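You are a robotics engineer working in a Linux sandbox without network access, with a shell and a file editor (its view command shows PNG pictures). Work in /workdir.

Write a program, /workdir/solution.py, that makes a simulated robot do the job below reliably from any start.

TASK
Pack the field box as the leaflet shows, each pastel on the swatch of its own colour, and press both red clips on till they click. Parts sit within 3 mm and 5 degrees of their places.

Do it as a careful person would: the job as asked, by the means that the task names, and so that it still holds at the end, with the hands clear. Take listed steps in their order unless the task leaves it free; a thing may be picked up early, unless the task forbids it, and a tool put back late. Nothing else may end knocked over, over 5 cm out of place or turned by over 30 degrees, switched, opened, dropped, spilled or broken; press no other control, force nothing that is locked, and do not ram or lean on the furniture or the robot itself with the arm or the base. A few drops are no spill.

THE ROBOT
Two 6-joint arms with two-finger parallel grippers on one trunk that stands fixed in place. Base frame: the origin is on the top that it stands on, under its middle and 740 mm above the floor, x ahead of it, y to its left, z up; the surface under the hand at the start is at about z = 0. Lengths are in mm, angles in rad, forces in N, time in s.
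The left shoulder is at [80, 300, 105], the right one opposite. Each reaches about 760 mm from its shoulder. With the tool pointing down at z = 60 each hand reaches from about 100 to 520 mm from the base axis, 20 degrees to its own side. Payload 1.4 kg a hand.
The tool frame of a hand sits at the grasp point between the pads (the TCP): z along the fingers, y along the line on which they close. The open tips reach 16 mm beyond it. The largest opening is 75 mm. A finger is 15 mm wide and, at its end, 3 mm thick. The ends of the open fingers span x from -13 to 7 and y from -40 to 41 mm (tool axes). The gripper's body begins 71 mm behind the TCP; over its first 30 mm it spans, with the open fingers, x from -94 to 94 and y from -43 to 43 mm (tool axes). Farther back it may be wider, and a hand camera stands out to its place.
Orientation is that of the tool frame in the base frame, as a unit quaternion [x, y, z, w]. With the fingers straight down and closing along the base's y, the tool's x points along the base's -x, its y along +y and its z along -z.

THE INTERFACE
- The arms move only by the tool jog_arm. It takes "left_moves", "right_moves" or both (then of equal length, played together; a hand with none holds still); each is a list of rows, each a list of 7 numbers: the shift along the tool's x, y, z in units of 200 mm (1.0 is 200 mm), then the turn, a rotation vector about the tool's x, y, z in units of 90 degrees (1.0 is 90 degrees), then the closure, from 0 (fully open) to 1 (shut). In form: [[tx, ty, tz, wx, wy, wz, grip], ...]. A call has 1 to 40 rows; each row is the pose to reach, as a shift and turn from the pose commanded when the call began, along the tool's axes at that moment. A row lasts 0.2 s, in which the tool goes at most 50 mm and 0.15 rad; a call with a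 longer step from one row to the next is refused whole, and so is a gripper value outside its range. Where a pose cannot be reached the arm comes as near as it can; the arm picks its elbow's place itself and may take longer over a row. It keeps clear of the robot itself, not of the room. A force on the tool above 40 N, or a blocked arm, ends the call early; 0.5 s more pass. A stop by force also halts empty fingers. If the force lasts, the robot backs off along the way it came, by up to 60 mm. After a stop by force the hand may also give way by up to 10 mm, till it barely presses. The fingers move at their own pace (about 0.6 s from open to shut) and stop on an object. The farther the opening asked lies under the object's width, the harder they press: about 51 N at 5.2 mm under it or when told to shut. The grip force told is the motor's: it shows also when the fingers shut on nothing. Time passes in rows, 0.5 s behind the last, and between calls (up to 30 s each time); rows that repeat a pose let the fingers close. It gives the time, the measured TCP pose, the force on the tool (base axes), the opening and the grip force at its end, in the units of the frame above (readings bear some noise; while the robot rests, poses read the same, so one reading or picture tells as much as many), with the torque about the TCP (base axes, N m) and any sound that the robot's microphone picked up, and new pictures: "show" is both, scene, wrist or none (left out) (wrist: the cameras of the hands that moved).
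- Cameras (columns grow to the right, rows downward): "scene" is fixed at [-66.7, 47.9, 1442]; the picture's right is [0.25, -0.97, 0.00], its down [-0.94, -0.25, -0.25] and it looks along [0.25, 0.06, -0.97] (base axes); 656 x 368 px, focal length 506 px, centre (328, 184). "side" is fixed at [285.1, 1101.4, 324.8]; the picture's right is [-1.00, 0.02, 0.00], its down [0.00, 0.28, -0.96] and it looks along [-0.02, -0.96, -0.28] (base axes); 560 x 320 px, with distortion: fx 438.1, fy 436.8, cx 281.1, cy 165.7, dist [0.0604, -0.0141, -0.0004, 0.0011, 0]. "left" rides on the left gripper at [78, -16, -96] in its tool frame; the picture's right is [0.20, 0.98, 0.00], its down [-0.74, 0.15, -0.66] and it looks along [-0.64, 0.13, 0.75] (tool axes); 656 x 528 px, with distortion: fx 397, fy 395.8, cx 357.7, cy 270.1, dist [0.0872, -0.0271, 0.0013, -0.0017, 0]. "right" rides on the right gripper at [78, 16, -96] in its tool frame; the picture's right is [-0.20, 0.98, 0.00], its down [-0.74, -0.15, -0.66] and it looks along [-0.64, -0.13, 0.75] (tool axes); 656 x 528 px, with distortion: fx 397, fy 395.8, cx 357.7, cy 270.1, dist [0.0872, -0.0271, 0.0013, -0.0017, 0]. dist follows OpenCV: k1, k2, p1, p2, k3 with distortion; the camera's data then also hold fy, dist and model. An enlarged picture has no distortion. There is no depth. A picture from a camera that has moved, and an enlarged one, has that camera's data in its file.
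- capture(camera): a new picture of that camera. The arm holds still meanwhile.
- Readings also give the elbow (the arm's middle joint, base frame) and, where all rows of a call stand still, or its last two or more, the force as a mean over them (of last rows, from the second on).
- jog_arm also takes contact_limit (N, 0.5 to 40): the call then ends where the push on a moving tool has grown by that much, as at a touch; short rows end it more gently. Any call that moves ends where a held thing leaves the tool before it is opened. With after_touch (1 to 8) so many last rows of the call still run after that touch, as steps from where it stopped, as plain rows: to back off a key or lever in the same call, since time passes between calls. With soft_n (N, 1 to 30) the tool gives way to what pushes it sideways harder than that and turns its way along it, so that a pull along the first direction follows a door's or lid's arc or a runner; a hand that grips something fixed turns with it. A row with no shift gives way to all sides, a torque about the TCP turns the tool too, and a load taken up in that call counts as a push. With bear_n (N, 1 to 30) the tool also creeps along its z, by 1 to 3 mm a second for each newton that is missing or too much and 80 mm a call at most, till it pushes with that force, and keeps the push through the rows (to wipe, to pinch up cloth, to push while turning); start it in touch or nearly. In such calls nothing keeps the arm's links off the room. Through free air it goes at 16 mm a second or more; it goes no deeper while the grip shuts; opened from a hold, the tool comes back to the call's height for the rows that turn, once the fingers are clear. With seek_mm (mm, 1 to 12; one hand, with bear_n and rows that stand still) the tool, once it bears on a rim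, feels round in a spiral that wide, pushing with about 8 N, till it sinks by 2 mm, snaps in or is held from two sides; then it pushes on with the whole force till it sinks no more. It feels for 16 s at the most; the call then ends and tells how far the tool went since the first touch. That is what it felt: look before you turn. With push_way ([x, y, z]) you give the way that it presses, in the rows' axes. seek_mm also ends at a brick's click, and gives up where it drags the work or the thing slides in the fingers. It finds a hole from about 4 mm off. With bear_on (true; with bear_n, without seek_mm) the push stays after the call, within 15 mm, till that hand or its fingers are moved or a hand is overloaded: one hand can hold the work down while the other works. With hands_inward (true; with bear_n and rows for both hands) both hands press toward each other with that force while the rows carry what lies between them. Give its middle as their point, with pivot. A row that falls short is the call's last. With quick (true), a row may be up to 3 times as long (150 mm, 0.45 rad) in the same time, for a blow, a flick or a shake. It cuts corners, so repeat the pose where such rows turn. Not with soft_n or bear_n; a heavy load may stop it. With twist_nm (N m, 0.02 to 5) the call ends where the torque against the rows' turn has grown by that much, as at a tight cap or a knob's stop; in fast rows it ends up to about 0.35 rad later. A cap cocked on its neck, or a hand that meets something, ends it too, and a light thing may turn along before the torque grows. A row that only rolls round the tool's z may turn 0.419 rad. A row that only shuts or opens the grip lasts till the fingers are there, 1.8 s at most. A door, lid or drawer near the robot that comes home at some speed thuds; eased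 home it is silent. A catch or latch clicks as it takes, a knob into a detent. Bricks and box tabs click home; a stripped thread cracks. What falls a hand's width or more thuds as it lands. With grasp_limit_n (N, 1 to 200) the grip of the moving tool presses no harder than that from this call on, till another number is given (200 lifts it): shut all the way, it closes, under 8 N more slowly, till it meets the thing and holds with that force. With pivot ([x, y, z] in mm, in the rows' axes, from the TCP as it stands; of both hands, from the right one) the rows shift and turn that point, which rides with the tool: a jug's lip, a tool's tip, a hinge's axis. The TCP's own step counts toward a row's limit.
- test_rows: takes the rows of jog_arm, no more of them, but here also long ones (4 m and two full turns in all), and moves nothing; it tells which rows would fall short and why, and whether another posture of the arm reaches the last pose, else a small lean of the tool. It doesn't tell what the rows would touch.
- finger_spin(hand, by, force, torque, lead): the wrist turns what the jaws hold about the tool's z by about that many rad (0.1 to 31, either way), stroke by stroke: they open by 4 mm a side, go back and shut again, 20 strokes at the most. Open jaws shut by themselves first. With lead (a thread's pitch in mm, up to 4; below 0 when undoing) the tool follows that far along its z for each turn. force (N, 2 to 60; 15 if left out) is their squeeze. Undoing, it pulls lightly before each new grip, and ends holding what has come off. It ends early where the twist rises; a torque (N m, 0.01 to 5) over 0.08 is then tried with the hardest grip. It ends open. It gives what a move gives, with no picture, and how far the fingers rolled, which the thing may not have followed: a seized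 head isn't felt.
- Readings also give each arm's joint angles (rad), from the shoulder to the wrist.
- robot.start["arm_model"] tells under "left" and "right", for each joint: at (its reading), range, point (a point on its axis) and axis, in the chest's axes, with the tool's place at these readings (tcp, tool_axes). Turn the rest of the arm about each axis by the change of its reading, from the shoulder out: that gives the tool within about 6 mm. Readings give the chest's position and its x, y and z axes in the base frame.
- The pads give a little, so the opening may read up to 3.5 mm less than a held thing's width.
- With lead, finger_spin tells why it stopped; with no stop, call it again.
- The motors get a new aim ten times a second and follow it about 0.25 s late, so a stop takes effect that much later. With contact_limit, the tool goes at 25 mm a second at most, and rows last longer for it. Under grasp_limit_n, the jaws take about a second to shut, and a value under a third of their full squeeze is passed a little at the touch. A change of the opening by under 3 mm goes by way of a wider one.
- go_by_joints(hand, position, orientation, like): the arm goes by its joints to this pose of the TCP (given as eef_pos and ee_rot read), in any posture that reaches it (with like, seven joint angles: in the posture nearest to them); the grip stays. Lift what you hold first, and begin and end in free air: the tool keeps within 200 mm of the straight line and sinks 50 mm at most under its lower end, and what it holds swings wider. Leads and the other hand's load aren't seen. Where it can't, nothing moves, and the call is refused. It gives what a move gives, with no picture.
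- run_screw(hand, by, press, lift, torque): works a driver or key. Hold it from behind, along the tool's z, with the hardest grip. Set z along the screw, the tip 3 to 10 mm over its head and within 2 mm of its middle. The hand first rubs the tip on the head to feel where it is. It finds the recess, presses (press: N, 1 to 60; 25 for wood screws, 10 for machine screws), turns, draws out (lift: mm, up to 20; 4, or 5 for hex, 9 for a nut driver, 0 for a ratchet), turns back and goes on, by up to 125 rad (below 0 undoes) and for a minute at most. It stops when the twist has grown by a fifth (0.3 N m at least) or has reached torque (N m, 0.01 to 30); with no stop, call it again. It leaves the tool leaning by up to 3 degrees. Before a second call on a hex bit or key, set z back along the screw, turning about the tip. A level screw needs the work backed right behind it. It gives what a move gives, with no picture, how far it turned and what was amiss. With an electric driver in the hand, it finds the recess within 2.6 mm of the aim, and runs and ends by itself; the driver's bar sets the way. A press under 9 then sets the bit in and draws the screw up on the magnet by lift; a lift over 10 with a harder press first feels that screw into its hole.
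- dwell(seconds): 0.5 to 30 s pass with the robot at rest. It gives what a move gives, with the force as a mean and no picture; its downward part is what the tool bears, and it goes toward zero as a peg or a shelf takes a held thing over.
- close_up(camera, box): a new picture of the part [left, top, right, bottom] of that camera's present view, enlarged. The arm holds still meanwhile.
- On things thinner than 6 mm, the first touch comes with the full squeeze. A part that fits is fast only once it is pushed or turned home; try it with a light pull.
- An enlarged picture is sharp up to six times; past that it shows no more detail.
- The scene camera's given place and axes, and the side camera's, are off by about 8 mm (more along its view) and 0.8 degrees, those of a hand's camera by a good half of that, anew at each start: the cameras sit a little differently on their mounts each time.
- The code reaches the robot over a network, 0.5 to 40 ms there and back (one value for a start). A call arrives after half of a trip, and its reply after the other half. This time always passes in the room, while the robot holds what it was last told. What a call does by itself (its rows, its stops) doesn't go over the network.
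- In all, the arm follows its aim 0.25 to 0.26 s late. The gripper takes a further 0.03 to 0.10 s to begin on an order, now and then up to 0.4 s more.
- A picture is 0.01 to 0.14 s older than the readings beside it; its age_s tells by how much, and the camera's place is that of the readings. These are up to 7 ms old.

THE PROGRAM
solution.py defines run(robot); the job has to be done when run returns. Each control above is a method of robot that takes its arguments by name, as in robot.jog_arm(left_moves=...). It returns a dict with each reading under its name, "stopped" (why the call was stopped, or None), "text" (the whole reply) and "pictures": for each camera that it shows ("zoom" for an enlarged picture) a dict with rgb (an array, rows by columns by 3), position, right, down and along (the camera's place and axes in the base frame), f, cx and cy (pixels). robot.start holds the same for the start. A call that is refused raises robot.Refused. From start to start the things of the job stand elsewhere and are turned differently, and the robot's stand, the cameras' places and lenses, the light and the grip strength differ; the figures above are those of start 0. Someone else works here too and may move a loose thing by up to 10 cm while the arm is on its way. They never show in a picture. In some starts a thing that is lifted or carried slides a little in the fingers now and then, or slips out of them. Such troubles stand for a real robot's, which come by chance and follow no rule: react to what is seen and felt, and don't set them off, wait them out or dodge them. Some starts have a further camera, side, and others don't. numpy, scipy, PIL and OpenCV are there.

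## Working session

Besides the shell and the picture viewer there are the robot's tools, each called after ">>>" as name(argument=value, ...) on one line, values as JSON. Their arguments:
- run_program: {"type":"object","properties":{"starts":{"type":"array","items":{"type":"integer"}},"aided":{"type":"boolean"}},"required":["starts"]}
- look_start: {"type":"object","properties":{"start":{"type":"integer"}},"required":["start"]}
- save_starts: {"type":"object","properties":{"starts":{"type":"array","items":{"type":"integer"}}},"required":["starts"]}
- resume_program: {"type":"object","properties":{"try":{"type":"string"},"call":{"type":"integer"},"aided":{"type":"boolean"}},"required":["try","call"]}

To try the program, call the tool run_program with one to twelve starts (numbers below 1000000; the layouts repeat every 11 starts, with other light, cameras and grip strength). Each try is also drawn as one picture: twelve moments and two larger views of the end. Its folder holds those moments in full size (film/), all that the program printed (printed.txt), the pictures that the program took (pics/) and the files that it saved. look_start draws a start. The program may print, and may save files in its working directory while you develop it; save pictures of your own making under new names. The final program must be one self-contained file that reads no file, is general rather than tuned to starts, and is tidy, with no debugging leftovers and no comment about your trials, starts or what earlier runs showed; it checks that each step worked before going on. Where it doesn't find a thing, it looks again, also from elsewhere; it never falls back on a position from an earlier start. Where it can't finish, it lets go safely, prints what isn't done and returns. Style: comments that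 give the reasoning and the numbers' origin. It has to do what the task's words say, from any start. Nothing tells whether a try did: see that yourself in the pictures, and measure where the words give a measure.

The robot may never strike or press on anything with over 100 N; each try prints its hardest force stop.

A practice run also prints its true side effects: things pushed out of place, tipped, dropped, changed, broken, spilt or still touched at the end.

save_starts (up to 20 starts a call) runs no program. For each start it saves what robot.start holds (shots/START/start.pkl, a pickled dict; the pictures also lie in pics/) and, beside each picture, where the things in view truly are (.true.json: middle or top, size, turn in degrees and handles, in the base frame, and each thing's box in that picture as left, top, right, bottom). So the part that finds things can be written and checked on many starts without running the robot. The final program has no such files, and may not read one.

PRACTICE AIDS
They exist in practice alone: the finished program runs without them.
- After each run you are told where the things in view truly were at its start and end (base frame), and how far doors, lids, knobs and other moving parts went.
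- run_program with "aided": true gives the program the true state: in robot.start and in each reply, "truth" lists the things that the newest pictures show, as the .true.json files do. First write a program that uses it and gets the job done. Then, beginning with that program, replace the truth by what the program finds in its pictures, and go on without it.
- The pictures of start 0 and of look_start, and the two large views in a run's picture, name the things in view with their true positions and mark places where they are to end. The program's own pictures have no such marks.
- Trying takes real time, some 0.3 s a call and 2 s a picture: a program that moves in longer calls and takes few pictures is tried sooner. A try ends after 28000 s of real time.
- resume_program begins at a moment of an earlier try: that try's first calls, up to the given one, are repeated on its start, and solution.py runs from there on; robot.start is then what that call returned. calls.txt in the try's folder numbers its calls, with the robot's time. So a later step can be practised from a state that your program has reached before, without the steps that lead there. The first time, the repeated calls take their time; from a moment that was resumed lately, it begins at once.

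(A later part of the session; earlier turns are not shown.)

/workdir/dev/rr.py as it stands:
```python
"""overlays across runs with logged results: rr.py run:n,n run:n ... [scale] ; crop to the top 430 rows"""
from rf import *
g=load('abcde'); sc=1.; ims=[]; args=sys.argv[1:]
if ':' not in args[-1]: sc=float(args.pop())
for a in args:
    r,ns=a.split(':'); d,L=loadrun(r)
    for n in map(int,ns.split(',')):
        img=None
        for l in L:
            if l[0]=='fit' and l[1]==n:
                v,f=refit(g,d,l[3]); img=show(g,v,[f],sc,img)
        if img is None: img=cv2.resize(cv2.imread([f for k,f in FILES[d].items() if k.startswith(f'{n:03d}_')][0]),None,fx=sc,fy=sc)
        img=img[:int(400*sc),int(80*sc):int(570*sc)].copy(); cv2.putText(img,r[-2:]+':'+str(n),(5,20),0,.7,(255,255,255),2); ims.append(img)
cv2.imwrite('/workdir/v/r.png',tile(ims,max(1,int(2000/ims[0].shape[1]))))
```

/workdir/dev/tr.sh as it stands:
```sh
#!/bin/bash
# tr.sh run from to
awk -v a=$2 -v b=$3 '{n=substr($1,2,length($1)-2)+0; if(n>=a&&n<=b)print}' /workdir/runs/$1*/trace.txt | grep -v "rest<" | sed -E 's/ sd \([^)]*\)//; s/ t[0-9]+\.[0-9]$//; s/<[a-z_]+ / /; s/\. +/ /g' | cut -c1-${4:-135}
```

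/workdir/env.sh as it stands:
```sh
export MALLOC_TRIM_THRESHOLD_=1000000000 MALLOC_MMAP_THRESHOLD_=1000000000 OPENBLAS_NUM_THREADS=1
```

>>> run_program(starts=[1,2,3,5,6,8])

```text
start 1: the program ran to its end; ended at 2421 s after 662 calls; force stops 0; side effects: fb yellow is still touched; picture: runs/016_start1/film.png
truly, at the start (base frame, mm): field box middle [297.0, 200.0, 28.0], turned -90.0 degrees; chunky pastel middle [116.0, 53.0, 9.0], turned 161.0 degrees; chunky pastel middle [655.0, -69.0, 9.0], turned -120.0 degrees; chunky pastel middle [313.0, -8.0, 17.0], turned -93.0 degrees; chunky pastel middle [494.0, 24.0, 17.0], turned 133.0 degrees; chunky pastel middle [475.0, 120.0, 17.0], turned 69.0 degrees; chunky pastel middle [369.0, 22.0, 17.0], turned -6.0 degrees; chunky pastel middle [168.0, -40.0, 9.0], turned -97.0 degrees; chunky pastel middle [177.0, 167.0, 9.0], turned 105.0 degrees; chunky pastel middle [266.0, -1.0, 17.0], turned 64.0 degrees; chunky pastel middle [239.0, -77.0, 17.0], turned -81.0 degrees; chunky pastel middle [576.0, -61.0, 9.0], turned -17.0 degrees; chunky pastel middle [194.0, -145.0, 16.0], turned -146.0 degrees; foam-lined cover middle [177.0, 455.0, 20.0], turned -131.0 degrees; foam-lined cover middle [355.0, 450.0, 22.0], turned 0.0 degrees; foam-lined cover middle [463.0, 450.0, 22.0], turned 0.0 degrees
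truly, at the end (base frame, mm): field box middle [297.0, 200.0, 28.0], turned -90.0 degrees; chunky pastel middle [240.0, 565.0, 141.0], turned 143.0 degrees; chunky pastel middle [314.0, 291.0, 29.0], turned -91.0 degrees; chunky pastel middle [281.0, 292.0, 29.0], turned -90.0 degrees; chunky pastel middle [248.0, 293.0, 29.0], turned -91.0 degrees; chunky pastel middle [348.0, 200.0, 29.0], turned 90.0 degrees; chunky pastel middle [314.0, 199.0, 29.0], turned -91.0 degrees; chunky pastel middle [281.0, 199.0, 29.0], turned -90.0 degrees; chunky pastel middle [249.0, 199.0, 29.0], turned 90.0 degrees; chunky pastel middle [264.0, 7.0, 17.0], turned 1.0 degrees; chunky pastel middle [315.0, 107.0, 29.0], turned -90.0 degrees; chunky pastel middle [282.0, 108.0, 29.0], turned 91.0 degrees; chunky pastel middle [249.0, 107.0, 29.0], turned -90.0 degrees; foam-lined cover middle [176.0, 455.0, 20.0], turned -131.0 degrees; foam-lined cover middle [355.0, 450.0, 22.0], turned 0.0 degrees; foam-lined cover middle [463.0, 450.0, 22.0], turned 0.0 degrees
trying anew: the fingers missed the orange pastel
trying anew: the fingers missed the orange pastel
trying anew: no free spot for the yellow pastel
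trying anew: no free spot for the yellow pastel
while recovering: no free spot for the yellow pastel
trying anew: no free spot for the yellow pastel
while recovering: no free spot for the yellow pastel
trying anew: no free spot for the yellow pastel
while recovering: no free spot for the yellow pastel
trying anew: the fingers missed the blue pastel
trying anew: the fingers missed the teal pastel
trying anew: the fingers missed the brown pastel
trying anew: the fingers missed the brown pastel
trying anew: the fingers missed the brown pastel
trying anew: the fingers missed the grey pastel
trying anew: the fingers missed the grey pastel
trying anew: the fingers missed the white pastel
trying anew: the fingers missed the white pastel
trying anew: the fingers missed the white pastel
trying anew: no grip on the white pastel serves to pack it
trying anew: the fingers missed the yellow pastel
trying anew: the fingers missed the yellow pastel
trying anew: no free spot for the yellow pastel
while recovering: no free spot for the yellow pastel
trying anew: no free spot for the yellow pastel
while recovering: no free spot for the yellow pastel
trying anew: the fingers missed the white pastel
trying anew: the fingers missed the white pastel
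while recovering: no free spot for the yellow pastel
trying anew: the fingers missed the white pastel
while recovering: no free spot for the yellow pastel
trying anew: the fingers missed the white pastel
while recovering: no free spot for the yellow pastel
not done: ['yellow pastel', 'white pastel', 'cover 1', 'cover 2', 'cover 3', 'clip 1', 'clip 2']
calls 662 real 6542 cpu 3463

start 2: the program ran to its end; ended at 3152 s after 1061 calls; force stops 0; side effects: none; picture: runs/016_start2/film.png
truly, at the start (base frame, mm): field box middle [239.0, 104.0, 33.0], turned 176.0 degrees; chunky pastel middle [400.0, 111.0, 17.0], turned -94.0 degrees; chunky pastel middle [457.0, -8.0, 17.0], turned -90.0 degrees; chunky pastel middle [553.0, -50.0, 9.0], turned -180.0 degrees; chunky pastel middle [179.0, -132.0, 9.0], turned 79.0 degrees; chunky pastel middle [491.0, 199.0, 17.0], turned -57.0 degrees; chunky pastel middle [330.0, -9.0, 17.0], turned 80.0 degrees; chunky pastel middle [500.0, 36.0, 17.0], turned 105.0 degrees; chunky pastel middle [488.0, -176.0, 17.0], turned 143.0 degrees; chunky pastel middle [256.0, -13.0, 17.0], turned 48.0 degrees; chunky pastel middle [377.0, -72.0, 17.0], turned -169.0 degrees; chunky pastel middle [288.0, -95.0, 17.0], turned -67.0 degrees; chunky pastel middle [473.0, -102.0, 17.0], turned -150.0 degrees; foam-lined cover middle [332.0, 281.0, 22.0], turned 90.0 degrees; foam-lined cover middle [355.0, 450.0, 22.0], turned 0.0 degrees; foam-lined cover middle [463.0, 450.0, 22.0], turned 0.0 degrees
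truly, at the end (base frame, mm): field box middle [236.0, 98.0, 27.0], turned 173.0 degrees; chunky pastel middle [326.0, 69.0, 28.0], turned 172.0 degrees; chunky pastel middle [334.0, 135.0, 28.0], turned 171.0 degrees; chunky pastel middle [231.0, 49.0, 27.0], turned -8.0 degrees; chunky pastel middle [242.0, 148.0, 27.0], turned -8.0 degrees; chunky pastel middle [147.0, 127.0, 26.0], turned -8.0 degrees; chunky pastel middle [152.0, 159.0, 26.0], turned -7.0 degrees; foam-lined cover middle [236.0, 99.0, 50.0], turned -7.0 degrees; foam-lined cover middle [328.0, 85.0, 51.0], turned -7.0 degrees; foam-lined cover middle [146.0, 109.0, 48.0], turned -7.0 degrees; divider middle [282.0, 91.0, 31.0], turned -7.0 degrees; divider middle [191.0, 103.0, 29.0], turned -7.0 degrees; spring clip middle [164.0, -96.0, 17.0], turned 0.0 degrees; spring clip middle [191.0, 104.0, 47.0], turned -7.0 degrees; purple duster middle [353.0, -568.0, 19.0]; red duster middle [119.0, -503.0, 14.0]
trying anew: the fingers missed the teal pastel
trying anew: the fingers missed the red pastel
trying anew: the fingers missed the orange pastel
trying anew: the fingers missed the purple pastel
trying anew: the fingers missed the purple pastel
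trying anew: the fingers missed the blue pastel
trying anew: the fingers missed the blue pastel
trying anew: the fingers missed the black pastel
trying anew: the fingers missed the black pastel
trying anew: the fingers missed the black pastel
trying anew: the black pastel is not in the fingers as it should be
trying anew: the fingers missed the brown pastel
trying anew: the fingers missed the brown pastel
trying anew: the fingers missed the white pastel
trying anew: the box is not where it was
trying anew: the box is not where it was
while recovering: no free spot for the cover 2
trying anew: the box is not where it was
trying anew: the box is not where it was
trying anew: the box is not where it was
trying anew: the box is not where it was
trying anew: the box is not where it was
trying anew: no grip on the clip 1 serves to pack it
trying anew: the box is not where it was
trying anew: the box is not where it was
trying anew: the box is not where it was
trying anew: the box is not where it was
trying anew: the box is not where it was
not done: ['clip 1']
calls 1061 real 4247 cpu 622

start 3: the program ran to its end; ended at 2423 s after 777 calls; force stops 0; side effects: none; picture: runs/016_start3/film.png
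truly, at the start (base frame, mm): field box middle [297.0, 200.0, 28.0], turned -90.0 degrees; chunky pastel middle [350.0, -90.0, 17.0], turned 35.0 degrees; chunky pastel middle [177.0, 10.0, 8.0], turned 88.0 degrees; chunky pastel middle [93.0, 147.0, 9.0], turned -78.0 degrees; chunky pastel middle [435.0, -156.0, 17.0], turned -3.0 degrees; chunky pastel middle [348.0, 19.0, 17.0], turned 150.0 degrees; chunky pastel middle [442.0, -100.0, 17.0], turned -100.0 degrees; chunky pastel middle [481.0, 84.0, 17.0], turned -148.0 degrees; chunky pastel middle [319.0, -142.0, 17.0], turned 1.0 degrees; chunky pastel middle [510.0, -28.0, 17.0], turned -96.0 degrees; chunky pastel middle [148.0, 163.0, 9.0], turned 77.0 degrees; chunky pastel middle [451.0, -8.0, 17.0], turned 94.0 degrees; chunky pastel middle [183.0, -86.0, 14.0], turned -154.0 degrees; foam-lined cover middle [176.0, 476.0, 20.0], turned 13.0 degrees; foam-lined cover middle [355.0, 450.0, 22.0], turned 0.0 degrees; foam-lined cover middle [463.0, 450.0, 22.0], turned 0.0 degrees
truly, at the end (base frame, mm): field box middle [297.0, 200.0, 28.0], turned -90.0 degrees; chunky pastel middle [348.0, 291.0, 29.0], turned 90.0 degrees; chunky pastel middle [314.0, 293.0, 28.0], turned 90.0 degrees; chunky pastel middle [280.0, 291.0, 29.0], turned -90.0 degrees; chunky pastel middle [346.0, 200.0, 29.0], turned -89.0 degrees; chunky pastel middle [314.0, 200.0, 29.0], turned -89.0 degrees; chunky pastel middle [282.0, 199.0, 29.0], turned 90.0 degrees; chunky pastel middle [248.0, 199.0, 29.0], turned -90.0 degrees; chunky pastel middle [348.0, 107.0, 29.0], turned -90.0 degrees; chunky pastel middle [314.0, 108.0, 29.0], turned 91.0 degrees; chunky pastel middle [281.0, 107.0, 29.0], turned 90.0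 degrees; chunky pastel middle [247.0, 107.0, 29.0], turned -91.0 degrees; foam-lined cover middle [298.0, 293.0, 51.0], turned 90.0 degrees; foam-lined cover middle [297.0, 199.0, 51.0], turned 90.0 degrees; foam-lined cover middle [297.0, 107.0, 51.0], turned -90.0 degrees; divider middle [298.0, 246.0, 32.0], turned 90.0 degrees
trying anew: the fingers missed the pink pastel
trying anew: the fingers missed the pink pastel
trying anew: the fingers missed the pink pastel
trying anew: the fingers missed the red pastel
trying anew: the fingers missed the orange pastel
trying anew: the fingers missed the teal pastel
trying anew: the fingers missed the green pastel
trying anew: the fingers missed the green pastel
trying anew: the box is not where it was
trying anew: the box is not where it was
trying anew: the box is not where it was
trying anew: the box is not where it was
trying anew: the box is not where it was
trying anew: the box is not where it was
trying anew: the box is not where it was
trying anew: the box is not where it was
trying anew: the box is not where it was
trying anew: the box is not where it was
trying anew: the box is not where it was
trying anew: the box is not where it was
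trying anew: the box is not where it was
trying anew: the box is not where it was
trying anew: the box is not where it was
trying anew: the box is not where it was
not done: ['clip 1', 'clip 2']
calls 777 real 3469 cpu 541

start 5: the program ran to its end; ended at 2224 s after 696 calls; force stops 0; side effects: none; picture: runs/016_start5/film.png
truly, at the start (base frame, mm): field box middle [297.0, 200.0, 28.0], turned -90.0 degrees; chunky pastel middle [43.0, 119.0, 9.0], turned 89.0 degrees; chunky pastel middle [457.0, -8.0, 17.0], turned -90.0 degrees; chunky pastel middle [342.0, -90.0, 17.0], turned -48.0 degrees; chunky pastel middle [90.0, -114.0, 9.0], turned 127.0 degrees; chunky pastel middle [605.0, -55.0, 9.0], turned 9.0 degrees; chunky pastel middle [280.0, -31.0, 17.0], turned -51.0 degrees; chunky pastel middle [201.0, -13.0, 17.0], turned -24.0 degrees; chunky pastel middle [445.0, -178.0, 17.0], turned 52.0 degrees; chunky pastel middle [529.0, -101.0, 13.0], turned 176.0 degrees; chunky pastel middle [488.0, 72.0, 17.0], turned 76.0 degrees; chunky pastel middle [468.0, 148.0, 17.0], turned 96.0 degrees; chunky pastel middle [110.0, 154.0, 9.0], turned 129.0 degrees; foam-lined cover middle [162.0, 469.0, 20.0], turned -61.0 degrees; foam-lined cover middle [355.0, 450.0, 22.0], turned 0.0 degrees; foam-lined cover middle [463.0, 450.0, 22.0], turned 0.0 degrees
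truly, at the end (base frame, mm): field box middle [297.0, 200.0, 28.0], turned -90.0 degrees; chunky pastel middle [347.0, 292.0, 29.0], turned -90.0 degrees; chunky pastel middle [313.0, 293.0, 29.0], turned 90.0 degrees; chunky pastel middle [281.0, 291.0, 29.0], turned -90.0 degrees; chunky pastel middle [248.0, 293.0, 29.0], turned -91.0 degrees; chunky pastel middle [249.0, -5.0, 16.0], turned 132.0 degrees; chunky pastel middle [314.0, 199.0, 29.0], turned -90.0 degrees; chunky pastel middle [280.0, 200.0, 29.0], turned 90.0 degrees; chunky pastel middle [248.0, 200.0, 29.0], turned 90.0 degrees; chunky pastel middle [346.0, 109.0, 29.0], turned -90.0 degrees; chunky pastel middle [313.0, 108.0, 29.0], turned -91.0 degrees; chunky pastel middle [468.0, 148.0, 17.0], turned 96.0 degrees; chunky pastel middle [248.0, 108.0, 29.0], turned 90.0 degrees; foam-lined cover middle [93.0, 533.0, 14.0], turned -63.0 degrees; foam-lined cover middle [355.0, 450.0, 22.0], turned 0.0 degrees; foam-lined cover middle [463.0, 450.0, 22.0], turned 0.0 degrees
trying anew: the fingers missed the pink pastel
trying anew: the fingers missed the yellow pastel
trying anew: the yellow pastel is not in the fingers as it should be
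trying anew: the fingers missed the yellow pastel
trying anew: the yellow pastel is not where it was
trying anew: no arm gets at the purple pastel
trying anew: the fingers missed the blue pastel
trying anew: the left arm fell short of its aim
trying anew: no arm gets at the green pastel
trying anew: the fingers missed the green pastel
trying anew: no arm gets at the green pastel
trying anew: no arm gets at the green pastel
trying anew: no arm gets at the brown pastel
trying anew: the fingers missed the brown pastel
trying anew: no arm gets at the brown pastel
trying anew: no arm gets at the brown pastel
trying anew: no arm gets at the grey pastel
trying anew: the fingers missed the white pastel
trying anew: the fingers missed the white pastel
trying anew: the fingers missed the white pastel
trying anew: the fingers missed the white pastel
trying anew: the fingers missed the yellow pastel
trying anew: the fingers missed the yellow pastel
trying anew: no arm gets at the green pastel
trying anew: the fingers missed the green pastel
trying anew: the fingers missed the green pastel
trying anew: the right arm was stopped: stopped in row 8 (right hand): the held thing left the tool; the commanded pose is now the measured one
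trying anew: no arm gets at the brown pastel
trying anew: the fingers missed the brown pastel
trying anew: no arm gets at the brown pastel
trying anew: no arm gets at the brown pastel
trying anew: the fingers missed the white pastel
trying anew: the fingers missed the white pastel
not done: ['green pastel', 'brown pastel', 'cover 1', 'cover 2', 'cover 3', 'clip 1', 'clip 2']
calls 696 real 3516 cpu 832

start 6: the program ran to its end; ended at 2646 s after 837 calls; force stops 0; side effects: none; picture: runs/016_start6/film.png
truly, at the start (base frame, mm): field box middle [297.0, 200.0, 28.0], turned -90.0 degrees; chunky pastel middle [383.0, 10.0, 17.0], turned -139.0 degrees; chunky pastel middle [494.0, -4.0, 17.0], turned -84.0 degrees; chunky pastel middle [620.0, -113.0, 9.0], turned -81.0 degrees; chunky pastel middle [452.0, -198.0, 17.0], turned -108.0 degrees; chunky pastel middle [281.0, -14.0, 17.0], turned -109.0 degrees; chunky pastel middle [375.0, -100.0, 17.0], turned 78.0 degrees; chunky pastel middle [281.0, -114.0, 17.0], turned 54.0 degrees; chunky pastel middle [157.0, 106.0, 9.0], turned -122.0 degrees; chunky pastel middle [478.0, 77.0, 17.0], turned -133.0 degrees; chunky pastel middle [126.0, 2.0, 9.0], turned 27.0 degrees; chunky pastel middle [110.0, -128.0, 9.0], turned -143.0 degrees; chunky pastel middle [221.0, -9.0, 17.0], turned 26.0 degrees; foam-lined cover middle [190.0, 473.0, 21.0], turned -78.0 degrees; foam-lined cover middle [355.0, 450.0, 22.0], turned 0.0 degrees; foam-lined cover middle [463.0, 450.0, 22.0], turned 0.0 degrees
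truly, at the end (base frame, mm): field box middle [297.0, 200.0, 28.0], turned -90.0 degrees; chunky pastel middle [314.0, 293.0, 29.0], turned 89.0 degrees; chunky pastel middle [281.0, 292.0, 29.0], turned -90.0 degrees; chunky pastel middle [247.0, 291.0, 29.0], turned -90.0 degrees; chunky pastel middle [347.0, 201.0, 29.0], turned 90.0 degrees; chunky pastel middle [315.0, 200.0, 29.0], turned 90.0 degrees; chunky pastel middle [281.0, 201.0, 28.0], turned 90.0 degrees; chunky pastel middle [247.0, 199.0, 29.0], turned -90.0 degrees; chunky pastel middle [347.0, 107.0, 29.0], turned 90.0 degrees; chunky pastel middle [314.0, 108.0, 29.0], turned -91.0 degrees; chunky pastel middle [281.0, 109.0, 29.0], turned -90.0 degrees; chunky pastel middle [247.0, 109.0, 29.0], turned 90.0 degrees; foam-lined cover middle [298.0, 200.0, 51.0], turned 90.0 degrees; foam-lined cover middle [297.0, 292.0, 51.0], turned 90.0 degrees; foam-lined cover middle [298.0, 109.0, 51.0], turned -90.0 degrees; divider middle [297.0, 246.0, 32.0], turned -90.0 degrees
trying anew: the fingers missed the purple pastel
trying anew: the fingers missed the purple pastel
trying anew: the left arm was stopped: stopped in row 8 (left hand): the held thing left the tool; the commanded pose is now the measured one
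trying anew: the fingers missed the blue pastel
trying anew: the fingers missed the teal pastel
trying anew: the fingers missed the teal pastel
trying anew: the fingers missed the teal pastel
trying anew: the fingers missed the teal pastel
trying anew: the fingers missed the brown pastel
trying anew: the fingers missed the brown pastel
trying anew: the fingers missed the white pastel
trying anew: the fingers missed the white pastel
trying anew: the fingers missed the white pastel
trying anew: the box is not where it was
trying anew: the box is not where it was
trying anew: the box is not where it was
trying anew: the box is not where it was
trying anew: the box is not where it was
trying anew: the box is not where it was
trying anew: the box is not where it was
trying anew: the box is not where it was
trying anew: the box is not where it was
trying anew: the box is not where it was
trying anew: the box is not where it was
trying anew: the box is not where it was
trying anew: the box is not where it was
not done: ['clip 2']
calls 837 real 3864 cpu 664

start 8: the program ran to its end; ended at 2314 s after 779 calls; force stops 0; side effects: none; picture: runs/016_start8/film.png
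truly, at the start (base frame, mm): field box middle [297.0, 200.0, 28.0], turned -90.0 degrees; chunky pastel middle [413.0, -194.0, 17.0], turned 87.0 degrees; chunky pastel middle [595.0, -106.0, 9.0], turned -109.0 degrees; chunky pastel middle [219.0, -25.0, 17.0], turned -166.0 degrees; chunky pastel middle [471.0, -92.0, 17.0], turned 148.0 degrees; chunky pastel middle [166.0, -121.0, 9.0], turned 15.0 degrees; chunky pastel middle [366.0, -3.0, 17.0], turned -58.0 degrees; chunky pastel middle [459.0, -6.0, 17.0], turned -7.0 degrees; chunky pastel middle [35.0, -149.0, 9.0], turned 170.0 degrees; chunky pastel middle [464.0, -148.0, 17.0], turned -22.0 degrees; chunky pastel middle [302.0, -93.0, 17.0], turned -5.0 degrees; chunky pastel middle [140.0, 216.0, 9.0], turned -38.0 degrees; chunky pastel middle [74.0, 75.0, 9.0], turned 168.0 degrees; foam-lined cover middle [228.0, 585.0, 22.0], turned 159.0 degrees; foam-lined cover middle [355.0, 450.0, 22.0], turned 0.0 degrees; foam-lined cover middle [463.0, 450.0, 22.0], turned 0.0 degrees
truly, at the end (base frame, mm): field box middle [297.0, 200.0, 28.0], turned -90.0 degrees; chunky pastel middle [346.0, 291.0, 29.0], turned -91.0 degrees; chunky pastel middle [314.0, 292.0, 29.0], turned 90.0 degrees; chunky pastel middle [279.0, 292.0, 29.0], turned -90.0 degrees; chunky pastel middle [247.0, 291.0, 28.0], turned -90.0 degrees; chunky pastel middle [346.0, 200.0, 29.0], turned 90.0 degrees; chunky pastel middle [313.0, 200.0, 29.0], turned -90.0 degrees; chunky pastel middle [281.0, 199.0, 29.0], turned -90.0 degrees; chunky pastel middle [35.0, -149.0, 9.0], turned 170.0 degrees; chunky pastel middle [347.0, 107.0, 29.0], turned 91.0 degrees; chunky pastel middle [312.0, 107.0, 29.0], turned -90.0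 degrees; chunky pastel middle [136.0, 225.0, 9.0], turned 14.0 degrees; chunky pastel middle [247.0, 107.0, 29.0], turned 90.0 degrees; foam-lined cover middle [228.0, 585.0, 22.0], turned 159.0 degrees; foam-lined cover middle [355.0, 450.0, 22.0], turned 0.0 degrees; foam-lined cover middle [463.0, 450.0, 22.0], turned 0.0 degrees
trying anew: the pink pastel is not where it was
trying anew: the fingers missed the pink pastel
trying anew: the left arm was stopped: stopped in row 11 (left hand): the held thing left the tool; the commanded pose is now the measured one
trying anew: the fingers missed the red pastel
trying anew: the fingers missed the orange pastel
trying anew: the fingers missed the orange pastel
trying anew: the fingers missed the orange pastel
trying anew: the fingers missed the yellow pastel
trying anew: the fingers missed the yellow pastel
trying anew: the fingers missed the yellow pastel
trying anew: the fingers missed the yellow pastel
trying anew: the fingers missed the purple pastel
trying anew: the purple pastel is not where it was
trying anew: the right arm fell short of its aim
trying anew: the fingers missed the purple pastel
trying anew: the fingers missed the brown pastel
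trying anew: the fingers missed the brown pastel
trying anew: the fingers missed the brown pastel
trying anew: the fingers missed the brown pastel
trying anew: the fingers missed the grey pastel
trying anew: the grey pastel is not in the fingers as it should be
while recovering: the right arm fell short of its aim
trying anew: the fingers missed the grey pastel
trying anew: the white pastel does not sit right
trying anew: the fingers missed the purple pastel
trying anew: the right arm fell short of its aim
trying anew: the fingers missed the purple pastel
trying anew: the fingers missed the purple pastel
trying anew: the right arm fell short of its aim
trying anew: the right arm fell short of its aim
trying anew: the right arm was stopped: stopped in row 7 (right hand): the held thing left the tool; the commanded pose is now the measured one
trying anew: the fingers missed the brown pastel
not done: ['purple pastel', 'brown pastel', 'cover 1', 'cover 2', 'cover 3', 'clip 1', 'clip 2']
calls 779 real 3399 cpu 712
```

```bash
cd /workdir; grep -B1 "fingers missed" runs/016_start3/trace.txt runs/016_start6/trace.txt | grep -v SETB | grep -o " w[0-9.]* " | tr -d '\n'; echo; grep -h "grip<pick" runs/016_start3/trace.txt | grep -o " w[0-9.]* " | tr -d '\n'; echo; n=$(grep -m1 "fingers missed" runs/016_start3/trace.txt | grep -o "^\[[0-9]*" | tr -d '['); dev/tr.sh 016_start3 $((n-6)) $((n+22))
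```

```text
 w20.3  w19.2  w21.0  w19.6  w19.9  w19.8  w19.2  w20.0  w19.6  w19.4  w19.6  w19.5  w19.0  w19.4  w20.0  w19.1  w19.3  w19.5  w19.6  w19.6 
 w5.3  w5.2  w20.3  w19.2  w21.0  w55.5  w18.7  w19.6  w16.6  w19.9  w16.6  w16.9  w16.7  w16.5  w16.7  w19.8  w16.9  w19.2  w20.0  w55.7  w17.5  w17.8  w16.4  w16.2  w16.1  w43.6  w43.2  w43.5  w48.8  w48.6  w49.0  w49.3  w49.2  w49.0  w49.1  w49.0  w49.2  w48.9  w49.1  w49.1  w49.1 
[58] l rise n3 at [262 162 85.] err (-2.1 -0.0 -1.2 | 0.3 0.6 0.1) F [ 1 0 -1.] w14.2 t205
[59] l inspect n22 at [287 163 87.] err (0.2 0.5 1.6 | -0.2 -0.0 0.1) F [ 2 -2 0.] w75.3 t210
[59]   fit see_box sup 0.87 n765 d (-0.5 3.0 0.6 | -0.0 -0.8 0.2)
[59]   fit inspect sup 1.00 n104 d (-0.0 -0.1 0.5 | 0.2 0.0 -0.0)
[59]   fit inspect sup 1.00 n104 d (0.0 0.2 0.9 | 0.5 0.4 -0.2)
[59] SEATED divider 2 0.5
[59] PACK pink pastel
[59] CHOOSE pink pastel right at [ 435 -142 8.] side 0 pitch 0 cost 0.0 open 31 room 7.7
[61] r pick n26 at [ 434 -143 87.] err (-0.5 0.2 1.1 | -0.1 -0.1 0.3) F [-0 0 -0.] w30.6 t222
[61]   fit sight sup 0.99 n75 d (-2.5 -3.9 -3.0 | -3.5 -0.4 0.4)
[62] r pick n10 at [ 434 -145 45.] err (2.0 -0.4 0.1 | 0.3 -0.2 -0.1) F [1 1 1.] w30.6 t225
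[62]   fit sight sup 0.80 n75 d (2.0 -1.3 -0.3 | -1.2 -0.7 -0.4)
[63] r pick n11 at [ 433 -146 29.] err (-0.5 -0.0 0.1 | -0.1 0.0 -0.2) F [-0 -0 -1.] w30.6 t228
[64] r grip n2 at [ 435 -145 31.] err (1.3 0.5 2.0 | 0.1 -0.3 0.1) F [5 2 1.] w20.3 t229
[64] SETBACK the fingers missed the pink pastel
[65] r grip n2 at [ 434 -146 30.] err (0.5 0.2 1.8 | 0.0 -0.1 0.1) F [-1 -0 -1.] w16.6 t230
[66] r grip n2 at [ 434 -146 30.] err (0.7 0.3 1.2 | 0.0 -0.2 0.1) F [ 0 -0 0.] w24.5 t231
[67] r rise n4 at [ 434 -146 86.] err (0.3 0.1 -0.9 | -0.1 0.0 0.1) F [-2 -1 -2.] w24.5 t232
[74] survey box [287.9 208 7.7] -88.3 missing []
[74] PACK pink pastel
[74] CHOOSE pink pastel right at [ 435 -143 8.] side 0 pitch 0 cost 0.0 open 31 room 8.8
[75] r pick n26 at [ 433 -144 87.] err (-0.6 0.2 1.5 | -0.1 -0.2 -0.2) F [-1 0 -1.] w31.6 t259
[75]   fit sight sup 0.95 n75 d (-1.3 -4.6 -2.5 | -3.5 -0.3 0.2)
[76] r pick n10 at [ 433 -147 44.] err (0.7 -0.2 -1.0 | 0.1 0.2 0.2) F [1 1 0.] w31.6 t261
[76]   fit sight sup 0.80 n75 d (0.4 0.0 -1.4 | -1.0 -0.4 -0.2)
[77] r pick n11 at [ 431 -146 27.] err (-1.3 0.4 -0.9 | -0.1 0.0 -0.1) F [0 0 0.] w31.6 t264
[78] r grip n2 at [ 432 -146 29.] err (-0.7 0.7 1.2 | -0.1 -0.0 0.3) F [-2 -1 -1.] w19.2 t265
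[78] SETBACK the fingers missed the pink pastel
[79] r grip n2 at [ 434 -146 29.] err (1.3 0.3 1.3 | 0.1 -0.4 0.1) F [2 0 1.] w16.5 t266
[80] r grip n2 at [ 433 -146 29.] err (0.6 -0.0 0.7 | 0.0 -0.2 0.1) F [ 1 -0 0.] w24.2 t267
[81] r rise n4 at [ 433 -147 88.] err (0.2 -0.1 1.1 | 0.0 -0.3 0.1) F [-1 -1 -0.] w24.2 t269
```

```bash
cd /workdir; for r in 016_start2 016_start3 016_start6; do echo == $r; grep -B2 "box is not" runs/$r/trace.txt | grep "fit see_box" | cut -c1-90 | head -8; done; for r in 016_start5 016_start6 016_start8; do echo == $r; grep -n "left the tool\|fell short\|not in the fingers\|not where it was\|sit right\|SOUND\|HUNT" runs/$r/trace.txt | grep -v "box is" | cut -d: -f2- | cut -c1-110; done;  for r in 016_start1 016_start2 016_start3; do echo == $r; grep  "left the tool\|fell short\|not in the fingers\|sit right\|SOUND\|HUNT\|MISSED" runs/$r/trace.txt | cut -c1-110; done
```

```text
== 016_start2
[625]   fit see_box<see_both sup 0.77 n266 d (0.3 -0.3 -0.2 | -0.0 0.2 -0.1) sd (0.1 0.2 0
[633]   fit see_box<see_both sup 0.79 n263 d (0.1 -0.7 -0.4 | -0.1 0.1 -0.0) sd (0.1 0.2 0
[645]   fit see_box<inspect sup 0.68 n365 d (-0.6 -0.7 -0.8 | 0.1 0.2 0.0) sd (0.1 0.1 0.2
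[664]   fit see_box<see_both sup 0.78 n280 d (0.8 -1.2 -0.9 | 0.0 0.0 -0.0) sd (0.1 0.1 0.
[744]   fit see_box<see_both sup 0.74 n165 d (-2.9 0.3 -0.8 | -0.1 -0.0 0.6) sd (0.4 0.1 0
[753]   fit see_box<see_both sup 0.80 n148 d (-3.7 -0.2 -1.3 | -0.0 -0.0 0.6) sd (0.5 0.2 
[779]   fit see_box<see_both sup 0.75 n163 d (-4.0 0.1 0.1 | -0.0 -0.1 0.3) sd (0.5 0.1 0.
[929]   fit see_box<see_both sup 0.50 n306 d (8.4 0.5 1.9 | -0.1 -0.0 -0.0) sd (0.2 0.1 0.
== 016_start3
[435]   fit see_box<see_both sup 0.85 n372 d (-0.8 -0.2 0.5 | 0.2 -0.3 -0.3) sd (0.1 0.1 0
[444]   fit see_box<see_both sup 0.95 n148 d (-1.1 -0.7 -0.4 | 0.1 0.1 -0.3) sd (0.4 0.2 0
[471]   fit see_box<see_both sup 0.94 n151 d (-0.1 0.4 -0.3 | 0.1 -0.0 0.1) sd (0.3 0.1 0.
[494]   fit see_box<see_both sup 0.80 n345 d (-1.5 -0.1 1.0 | 0.2 -0.3 -0.4) sd (0.1 0.1 0
[532]   fit see_box<see_both sup 0.87 n166 d (1.1 0.0 0.9 | 0.3 -0.1 -0.2) sd (0.4 0.2 0.2
[540]   fit see_box<see_both sup 0.88 n165 d (2.6 0.2 0.8 | 0.3 -0.1 -0.3) sd (0.4 0.2 0.2
[564]   fit see_box<see_both sup 0.94 n168 d (2.7 1.0 1.2 | 0.3 0.0 -0.4) sd (0.3 0.2 0.2 
[588]   fit see_box<see_both sup 0.93 n218 d (0.9 1.2 0.7 | 0.3 -0.6 -0.3) sd (0.2 0.2 0.2
== 016_start6
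[541]   fit see_box<see_both sup 0.78 n149 d (-2.1 -0.2 -0.5 | -0.1 0.1 -0.2) sd (0.4 0.3 
[552]   fit see_box<see_both sup 0.81 n145 d (-2.4 0.5 -0.9 | 0.0 0.1 -0.3) sd (0.4 0.3 0.
[582]   fit see_box<see_both sup 0.80 n147 d (-0.1 1.1 -0.0 | 0.0 0.1 0.4) sd (0.4 0.3 0.3
[607]   fit see_box<see_both sup 0.94 n233 d (-0.6 -3.6 -1.7 | 0.0 1.1 -1.5) sd (0.2 0.1 0
[633]   fit see_box<see_both sup 0.98 n145 d (-0.6 0.1 -1.2 | 0.2 0.2 0.2) sd (0.3 0.2 0.2
[643]   fit see_box<see_both sup 0.95 n146 d (-0.5 -0.2 -1.0 | 0.2 0.2 0.2) sd (0.3 0.2 0.
[667]   fit see_box<see_both sup 0.95 n160 d (-0.4 -0.7 -1.3 | 0.2 0.3 0.3) sd (0.3 0.2 0.
[693]   fit see_box<see_both sup 0.94 n146 d (-1.0 0.2 -1.1 | 0.2 0.2 0.2) sd (0.3 0.2 0.2
== 016_start5
[131] SETBACK the yellow pastel is not in the fingers as it should be
[172] SETBACK the yellow pastel is not in the fingers as it should be
[176] SETBACK the yellow pastel is not where it was
[243] SETBACK the left arm fell short of its aim
[589] SETBACK the right arm was stopped: stopped in row 8 (right hand): the held thing left the tool; the comm
== 016_start6
[172] SETBACK the left arm was stopped: stopped in row 8 (left hand): the held thing left the tool; the comman
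== 016_start8
[71] SETBACK the pink pastel is not where it was
[105] SETBACK the left arm was stopped: stopped in row 11 (left hand): the held thing left the tool; the comma
[347] SETBACK the purple pastel is not in the fingers as it should be
[354] SETBACK the purple pastel is not where it was
[368] SETBACK the right arm fell short of its aim
[540] SETBACK the grey pastel is not in the fingers as it should be
[544] SETBACK the right arm fell short of its aim
[544] HUNT grey pastel
[548] HUNT found [307. -87.   7.] [-0. -0. -5.]
[594] SETBACK the white pastel does not sit right
[668] SETBACK the right arm fell short of its aim
[718] SETBACK the right arm fell short of its aim
[730] SETBACK the right arm fell short of its aim
[747] SETBACK the right arm was stopped: stopped in row 7 (right hand): the held thing left the tool; the comm
== 016_start1
[159] SOUND thud
[243] MISSED black pastel 0.5 9.8
[245] MISSED black pastel 1.2 9.7
[248] MISSED black pastel 1.3 9.8
[290] MISSED brown pastel 2.4 17.4
[336] MISSED brown pastel 2.6 8.2
[399] MISSED white pastel 4.3 9.4
[403] MISSED white pastel 2.9 9.5
[406] MISSED white pastel 5.8 9.6
[449] MISSED white pastel 6.1 10.0
[451] MISSED white pastel 5.1 10.5
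[455] MISSED white pastel 4.2 9.8
[470] MISSED white pastel 4.2 9.8
[472] MISSED white pastel 5.7 9.6
[477] MISSED white pastel 1.0 9.5
[509] MISSED white pastel 3.9 9.5
[513] MISSED white pastel 5.3 9.5
[516] MISSED white pastel 4.7 9.6
[604] MISSED white pastel 1.9 9.9
[606] MISSED white pastel 3.7 9.9
[611] MISSED white pastel 2.6 9.8
== 016_start2
[129] MISSED pink pastel 0.9 9.0
[166] MISSED red pastel 3.5 -1.5
[171] MISSED red pastel 2.1 6.8
[174] MISSED red pastel 6.2 7.2
[200] MISSED orange pastel 1.5 9.2
[202] MISSED orange pastel 2.8 8.0
[205] MISSED orange pastel 4.4 9.7
[315] MISSED blue pastel 2.0 8.5
[317] MISSED blue pastel 3.2 9.0
[319] MISSED blue pastel 5.5 9.4
[463] SETBACK the black pastel is not in the fingers as it should be
[526] MISSED brown pastel 2.7 7.7
[529] MISSED brown pastel 2.4 12.9
[532] MISSED brown pastel 2.9 13.5
[663] MISSED cover 2 2.6 4.8
[720] MISSED clip 1 0.5 19.8
[725] MISSED clip 1 6.6 2.7
[728] MISSED clip 1 2.2 13.9
[810] MISSED clip 1 5.5 4.7
[815] MISSED clip 1 3.4 6.6
[818] MISSED clip 1 3.7 13.5
[833] MISSED clip 1 5.8 3.1
[837] MISSED clip 1 4.1 3.3
[842] MISSED clip 1 6.0 3.1
[856] MISSED clip 1 4.2 2.6
[861] MISSED clip 1 5.3 4.6
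[864] MISSED clip 1 2.9 4.4
[878] MISSED clip 1 4.2 17.8
[881] MISSED clip 1 4.6 4.0
[884] MISSED clip 1 4.5 2.3
[910] MISSED clip 2 1.6 17.9
[912] MISSED clip 2 0.7 18.8
[916] MISSED clip 2 1.7 18.5
[954] MISSED clip 1 4.1 16.9
[969] MISSED clip 1 2.9 14.1
[974] MISSED clip 1 4.3 14.0
== 016_start3
[178] MISSED orange pastel 1.6 7.7
[181] MISSED orange pastel 2.0 8.8
[183] MISSED orange pastel 3.9 5.1
[318] MISSED black pastel 1.0 6.2
[320] MISSED black pastel 0.4 6.4
[323] MISSED black pastel 1.2 6.4
[382] MISSED white pastel 0.2 9.5
```

```bash
cd /workdir; dev/tr.sh 016_start1 232 268; cd dev; . ../env.sh; python3 rr.py 016_start1:240,242,243,245,399,403 1.0
```

```text
[232] l inspect n22 at [355 193 86.] err (1.2 0.2 -0.0 | -0.0 -0.2 -0.1) F [ 1 -1 0.] w74.9 t849
[232]   fit see_box sup 0.84 n715 d (-0.4 -1.6 1.4 | 0.3 0.5 -0.1)
[232]   fit inspect sup 0.93 n50 d (0.4 0.5 0.8 | -0.2 0.0 0.0)
[232]   fit inspect sup 0.93 n50 d (0.6 1.1 0.2 | 0.7 -0.4 -0.2)
[232] SEATED green pastel 1.0
[232] PACK black pastel
[232] CHOOSE black pastel left at [ 195 -151 4.] side 0 pitch 0 cost 0.0 open 31 room 22.6
[234] l pick n26 at [ 195 -148 89.] err (0.8 0.2 1.6 | -0.0 -0.1 0.1) F [-0 0 1.] w31.4 t860
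[234]   fit sight sup 0.76 n68 d (3.7 -1.9 0.6 | -2.2 0.5 3.0)
[235] l pick n10 at [ 190 -148 44.] err (-0.7 0.3 -0.7 | 0.1 -0.1 0.0) F [0 0 0.] w31.4 t863
[235]   fit sight sup 0.73 n75 d (1.0 0.4 -0.6 | -0.3 1.4 0.5)
[236] l pick n11 at [ 189 -150 28.] err (-1.0 0.2 0.2 | -0.0 0.1 -0.1) F [-0 0 -1.] w31.4 t866
[237] l grip n2 at [ 190 -150 28.] err (0.9 0.2 -0.3 | -0.1 0.1 0.0) F [-0 -7 2.] w17.7 t867
[239] l insert n22 at [252 104 93.] err (1.0 -0.5 -0.7 | -0.1 0.1 -0.1) F [ 0 -1 1.] w16.3 t874
[239]   fit see_load sup 0.48 n33 d (0.4 0.4 0.9 | -0.4 0.4 -0.5)
[239]   fit see_load sup 0.70 n36 d (-4.1 0.0 7.3 | -0.2 8.6 0.1)
[239]   fit see_box sup 0.78 n665 d (0.3 1.0 0.9 | 0.2 -0.3 0.1)
[240] l lower n11 at [252 105 48.] err (0.2 1.4 -0.9 | 0.4 0.1 0.0) F [0 0 0.] w16.3 t877
[240]   fit see_load sup 0.86 n36 d (-0.7 -0.0 0.6 | -0.1 0.5 0.1)
[240]   fit see_box sup 0.79 n506 d (0.5 -0.3 -0.2 | 0.2 -0.2 0.0)
[241] l lower n9 at [251 102 48.] err (-0.3 0.0 0.1 | -0.1 -0.2 0.2) F [ 0 0 -1.] w16.3 t879
[241]   fit see_load sup 0.70 n36 d (-0.5 -0.1 0.5 | -0.2 0.3 0.1)
[241]   fit see_load sup 0.73 n36 d (-0.8 -0.2 0.8 | -0.2 0.5 0.2)
[241]   fit see_box sup 0.78 n496 d (0.6 0.5 0.0 | 0.2 -0.3 -0.1)
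[242] l lower n9 at [252 100 48.] err (-0.4 -0.8 0.8 | -0.0 0.2 -0.0) F [1 1 1.] w16.3 t882
[242]   fit see_load sup 0.84 n36 d (-0.1 0.1 0.1 | 0.0 0.1 0.1)
[242]   fit see_box sup 0.79 n503 d (-0.3 -0.4 0.0 | 0.2 -0.3 -0.0)
[243] l lower n11 at [252 101 45.] err (0.2 -0.7 11.3 | -0.4 -0.5 0.1) F [-1 -0 10.] w16.3 t885
[243]   fit see_load sup 0.77 n36 d (-0.1 -0.0 0.1 | -0.0 0.1 0.0)
[243]   fit see_box sup 0.81 n483 d (0.7 0.8 0.3 | 0.3 -0.3 -0.0)
[243] MISSED black pastel 0.5 9.8
[244] l lower n9 at [252 101 47.] err (-0.2 0.1 -0.6 | 0.1 0.1 -0.1) F [-1 -1 -0.] w16.3 t888
[244]   fit see_load sup 0.90 n36 d (0.0 0.0 -0.0 | 0.1 -0.1 0.1)
[244]   fit see_box sup 0.81 n501 d (-0.4 -0.5 0.2 | 0.3 -0.3 0.1)
[245] l lower n23 at [254 101 45.] err (1.9 -0.2 10.6 | -0.4 -0.7 0.1) F [-1 0 8.] w16.3 t893
[245]   fit see_load sup 0.88 n36 d (-0.2 -0.1 0.2 | -0.3 0.1 0.2)
[245]   fit see_box sup 0.81 n490 d (-0.1 0.7 0.0 | 0.3 -0.3 0.1)
[245] MISSED black pastel 1.2 9.7
[246] l lower n9 at [252 101 47.] err (-0.2 0.5 -0.1 | 0.0 -0.2 -0.1) F [-0 0 1.] w16.3 t896
[246]   fit see_load sup 0.85 n36 d (-0.2 -0.1 0.1 | -0.2 0.1 0.1)
[246]   fit see_box sup 0.80 n512 d (-0.1 -1.0 0.1 | 0.2 -0.3 -0.1)
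[247] l lower n9 at [251 101 47.] err (-0.1 -0.3 0.1 | -0.0 -0.1 -0.0) F [ 1 -0 -1.] w16.3 t899
[247]   fit see_load sup 0.86 n36 d (0.1 0.1 -0.1 | 0.1 -0.0 -0.0)
[247]   fit see_box sup 0.79 n498 d (0.6 -0.1 0.1 | 0.2 -0.3 -0.0)
[248] l lower n23 at [253 101 45.] err (1.9 0.4 10.7 | -0.3 -0.7 0.5) F [-1 0 7.] w16.3 t904
[248]   fit see_load sup 0.85 n37 d (-0.1 -0.2 0.2 | -0.3 0.1 0.1)
[248]   fit see_box sup 0.80 n490 d (-0.6 0.5 -0.2 | 0.2 -0.3 0.2)
[248] MISSED black pastel 1.3 9.8
[249] l set_down n22 at [341 -41 87.] err (1.5 0.9 0.9 | 0.1 0.1 0.3) F [-4 5 -2.] w16.3 t920
[249]   fit see_load sup 0.81 n36 d (0.2 0.2 -0.4 | 0.3 0.1 0.0)
[250] l set_down n8 at [341 -43 27.] err (0.9 -1.6 6.9 | -0.6 -0.8 -0.1) F [ 1 -1 3.] w16.3 t923
[251] l grip n2 at [342 -43 26.] err (2.6 -1.5 6.7 | -0.8 -1.1 -0.0) F [ 0 -2 3.] w25.6 t924
[252] l rise n4 at [341 -39 84.] err (1.1 2.3 -2.4 | 0.3 -0.3 0.0) F [ 0 0 -1.] w25.6 t925
[252] CHOOSE black pastel left at [340 -40 8.] side 0 pitch 0 cost 0.0 open 31 room 49.0
[253] l pick n10 at [339 -40 86.] err (-1.2 -0.9 0.6 | -0.3 -0.1 -0.2) F [-2 1 -0.] w31.0 t928
[253]   fit sight sup 0.97 n74 d (1.3 0.7 0.9 | 0.2 -0.7 -0.5)
[254] l pick n10 at [341 -41 48.] err (-0.0 -0.9 -1.1 | 0.1 0.1 -0.1) F [-1 -0 0.] w31.0 t930
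[254]   fit sight sup 0.94 n75 d (0.2 -0.3 0.6 | 0.1 -0.4 -0.1)
[255] l pick n11 at [341 -39 34.] err (0.3 1.0 0.3 | -0.1 -0.0 0.2) F [ 1 1 -0.] w31.0 t933
[256] l grip n2 at [340 -41 35.] err (-0.2 -1.2 1.6 | -0.3 -0.2 -0.2) F [ 4 -4 1.] w16.6 t934
[257] l insert n23 at [253 104 95.] err (0.4 -0.4 0.3 | 0.0 0.2 0.0) F [-1 0 -0.] w16.4 t939
[257]   fit see_load sup 0.81 n38 d (-0.8 -0.2 -1.1 | -0.2 0.3 0.7)
[257]   fit see_box sup 0.80 n666 d (-1.5 0.0 0.5 | 0.2 -0.3 0.1)
[258] l lower n11 at [253 105 57.] err (0.4 0.8 0.1 | 0.0 -0.1 -0.1) F [-1 0 -0.] w16.4 t942
[258]   fit see_load sup 0.94 n37 d (0.0 0.1 0.0 | -0.2 0.1 0.1)
[258]   fit see_box sup 0.80 n540 d (0.6 -0.0 0.2 | 0.3 -0.3 -0.1)
[259] l lower n23 at [252 103 46.] err (0.2 -0.8 2.0 | 0.1 -0.1 0.2) F [0 1 1.] w16.4 t948
[259]   fit see_load sup 0.94 n37 d (0.4 0.2 -0.5 | -0.1 -0.2 0.0)
[259]   fit see_box sup 0.78 n512 d (0.7 -0.5 0.1 | 0.3 -0.3 -0.1)
[259] LOWER black pastel 1.4 0.3
[260] l grip n2 at [253 103 46.] err (0.5 -1.2 1.9 | 0.0 -0.2 0.2) F [ 0 -0 0.] w25.5 t949
[261] l rise n3 at [253 104 84.] err (0.5 -0.2 -2.1 | 0.3 0.0 0.2) F [ 1 -0 -1.] w25.5 t950
[262] l inspect n22 at [251 103 86.] err (-0.5 0.1 0.0 | 0.0 -0.0 -0.0) F [-0 1 -2.] w74.8 t956
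[262]   fit see_box sup 0.83 n984 d (-0.6 -1.5 2.4 | 0.1 0.4 0.1)
[262]   fit inspect sup 0.81 n50 d (0.7 0.3 0.8 | -0.3 0.2 -0.2)
[262]   fit inspect sup 0.82 n50 d (0.8 0.2 1.2 | 0.0 1.0 -0.2)
[262] SEATED black pastel 1.1
[262] PACK brown pastel
[262] CHOOSE brown pastel right at [577 -73 0.] side 0 pitch -20 cost 8.8 open 36 room 24.2
[265] r pick n30 at [573 -73 96.] err (0.2 0.3 4.3 | 0.2 -0.5 -0.3) F [-0 -1 1.] w36.5 t969
[265]   fit sight sup 1.00 n54 d (-1.3 -6.0 -4.3 | 0.2 0.5 1.1)
[266] r pick n11 at [569 -79 35.] err (-0.4 -0.5 0.0 | -0.2 0.1 -0.0) F [1 1 0.] w36.5 t971
[266]   fit sight sup 1.00 n54 d (-0.1 0.0 -2.2 | 0.2 -0.6 0.5)
[267] r pick n11 at [570 -79 17.] err (0.3 -0.2 0.7 | 0.3 -0.1 0.0) F [-1 -0 0.] w36.5 t974
[268] r grip n2 at [569 -79 16.] err (-0.4 -0.1 -0.7 | -0.2 -0.1 0.2) F [-4 -1 -1.] w21.5 t975
[268] SETBACK the fingers missed the brown pastel
```

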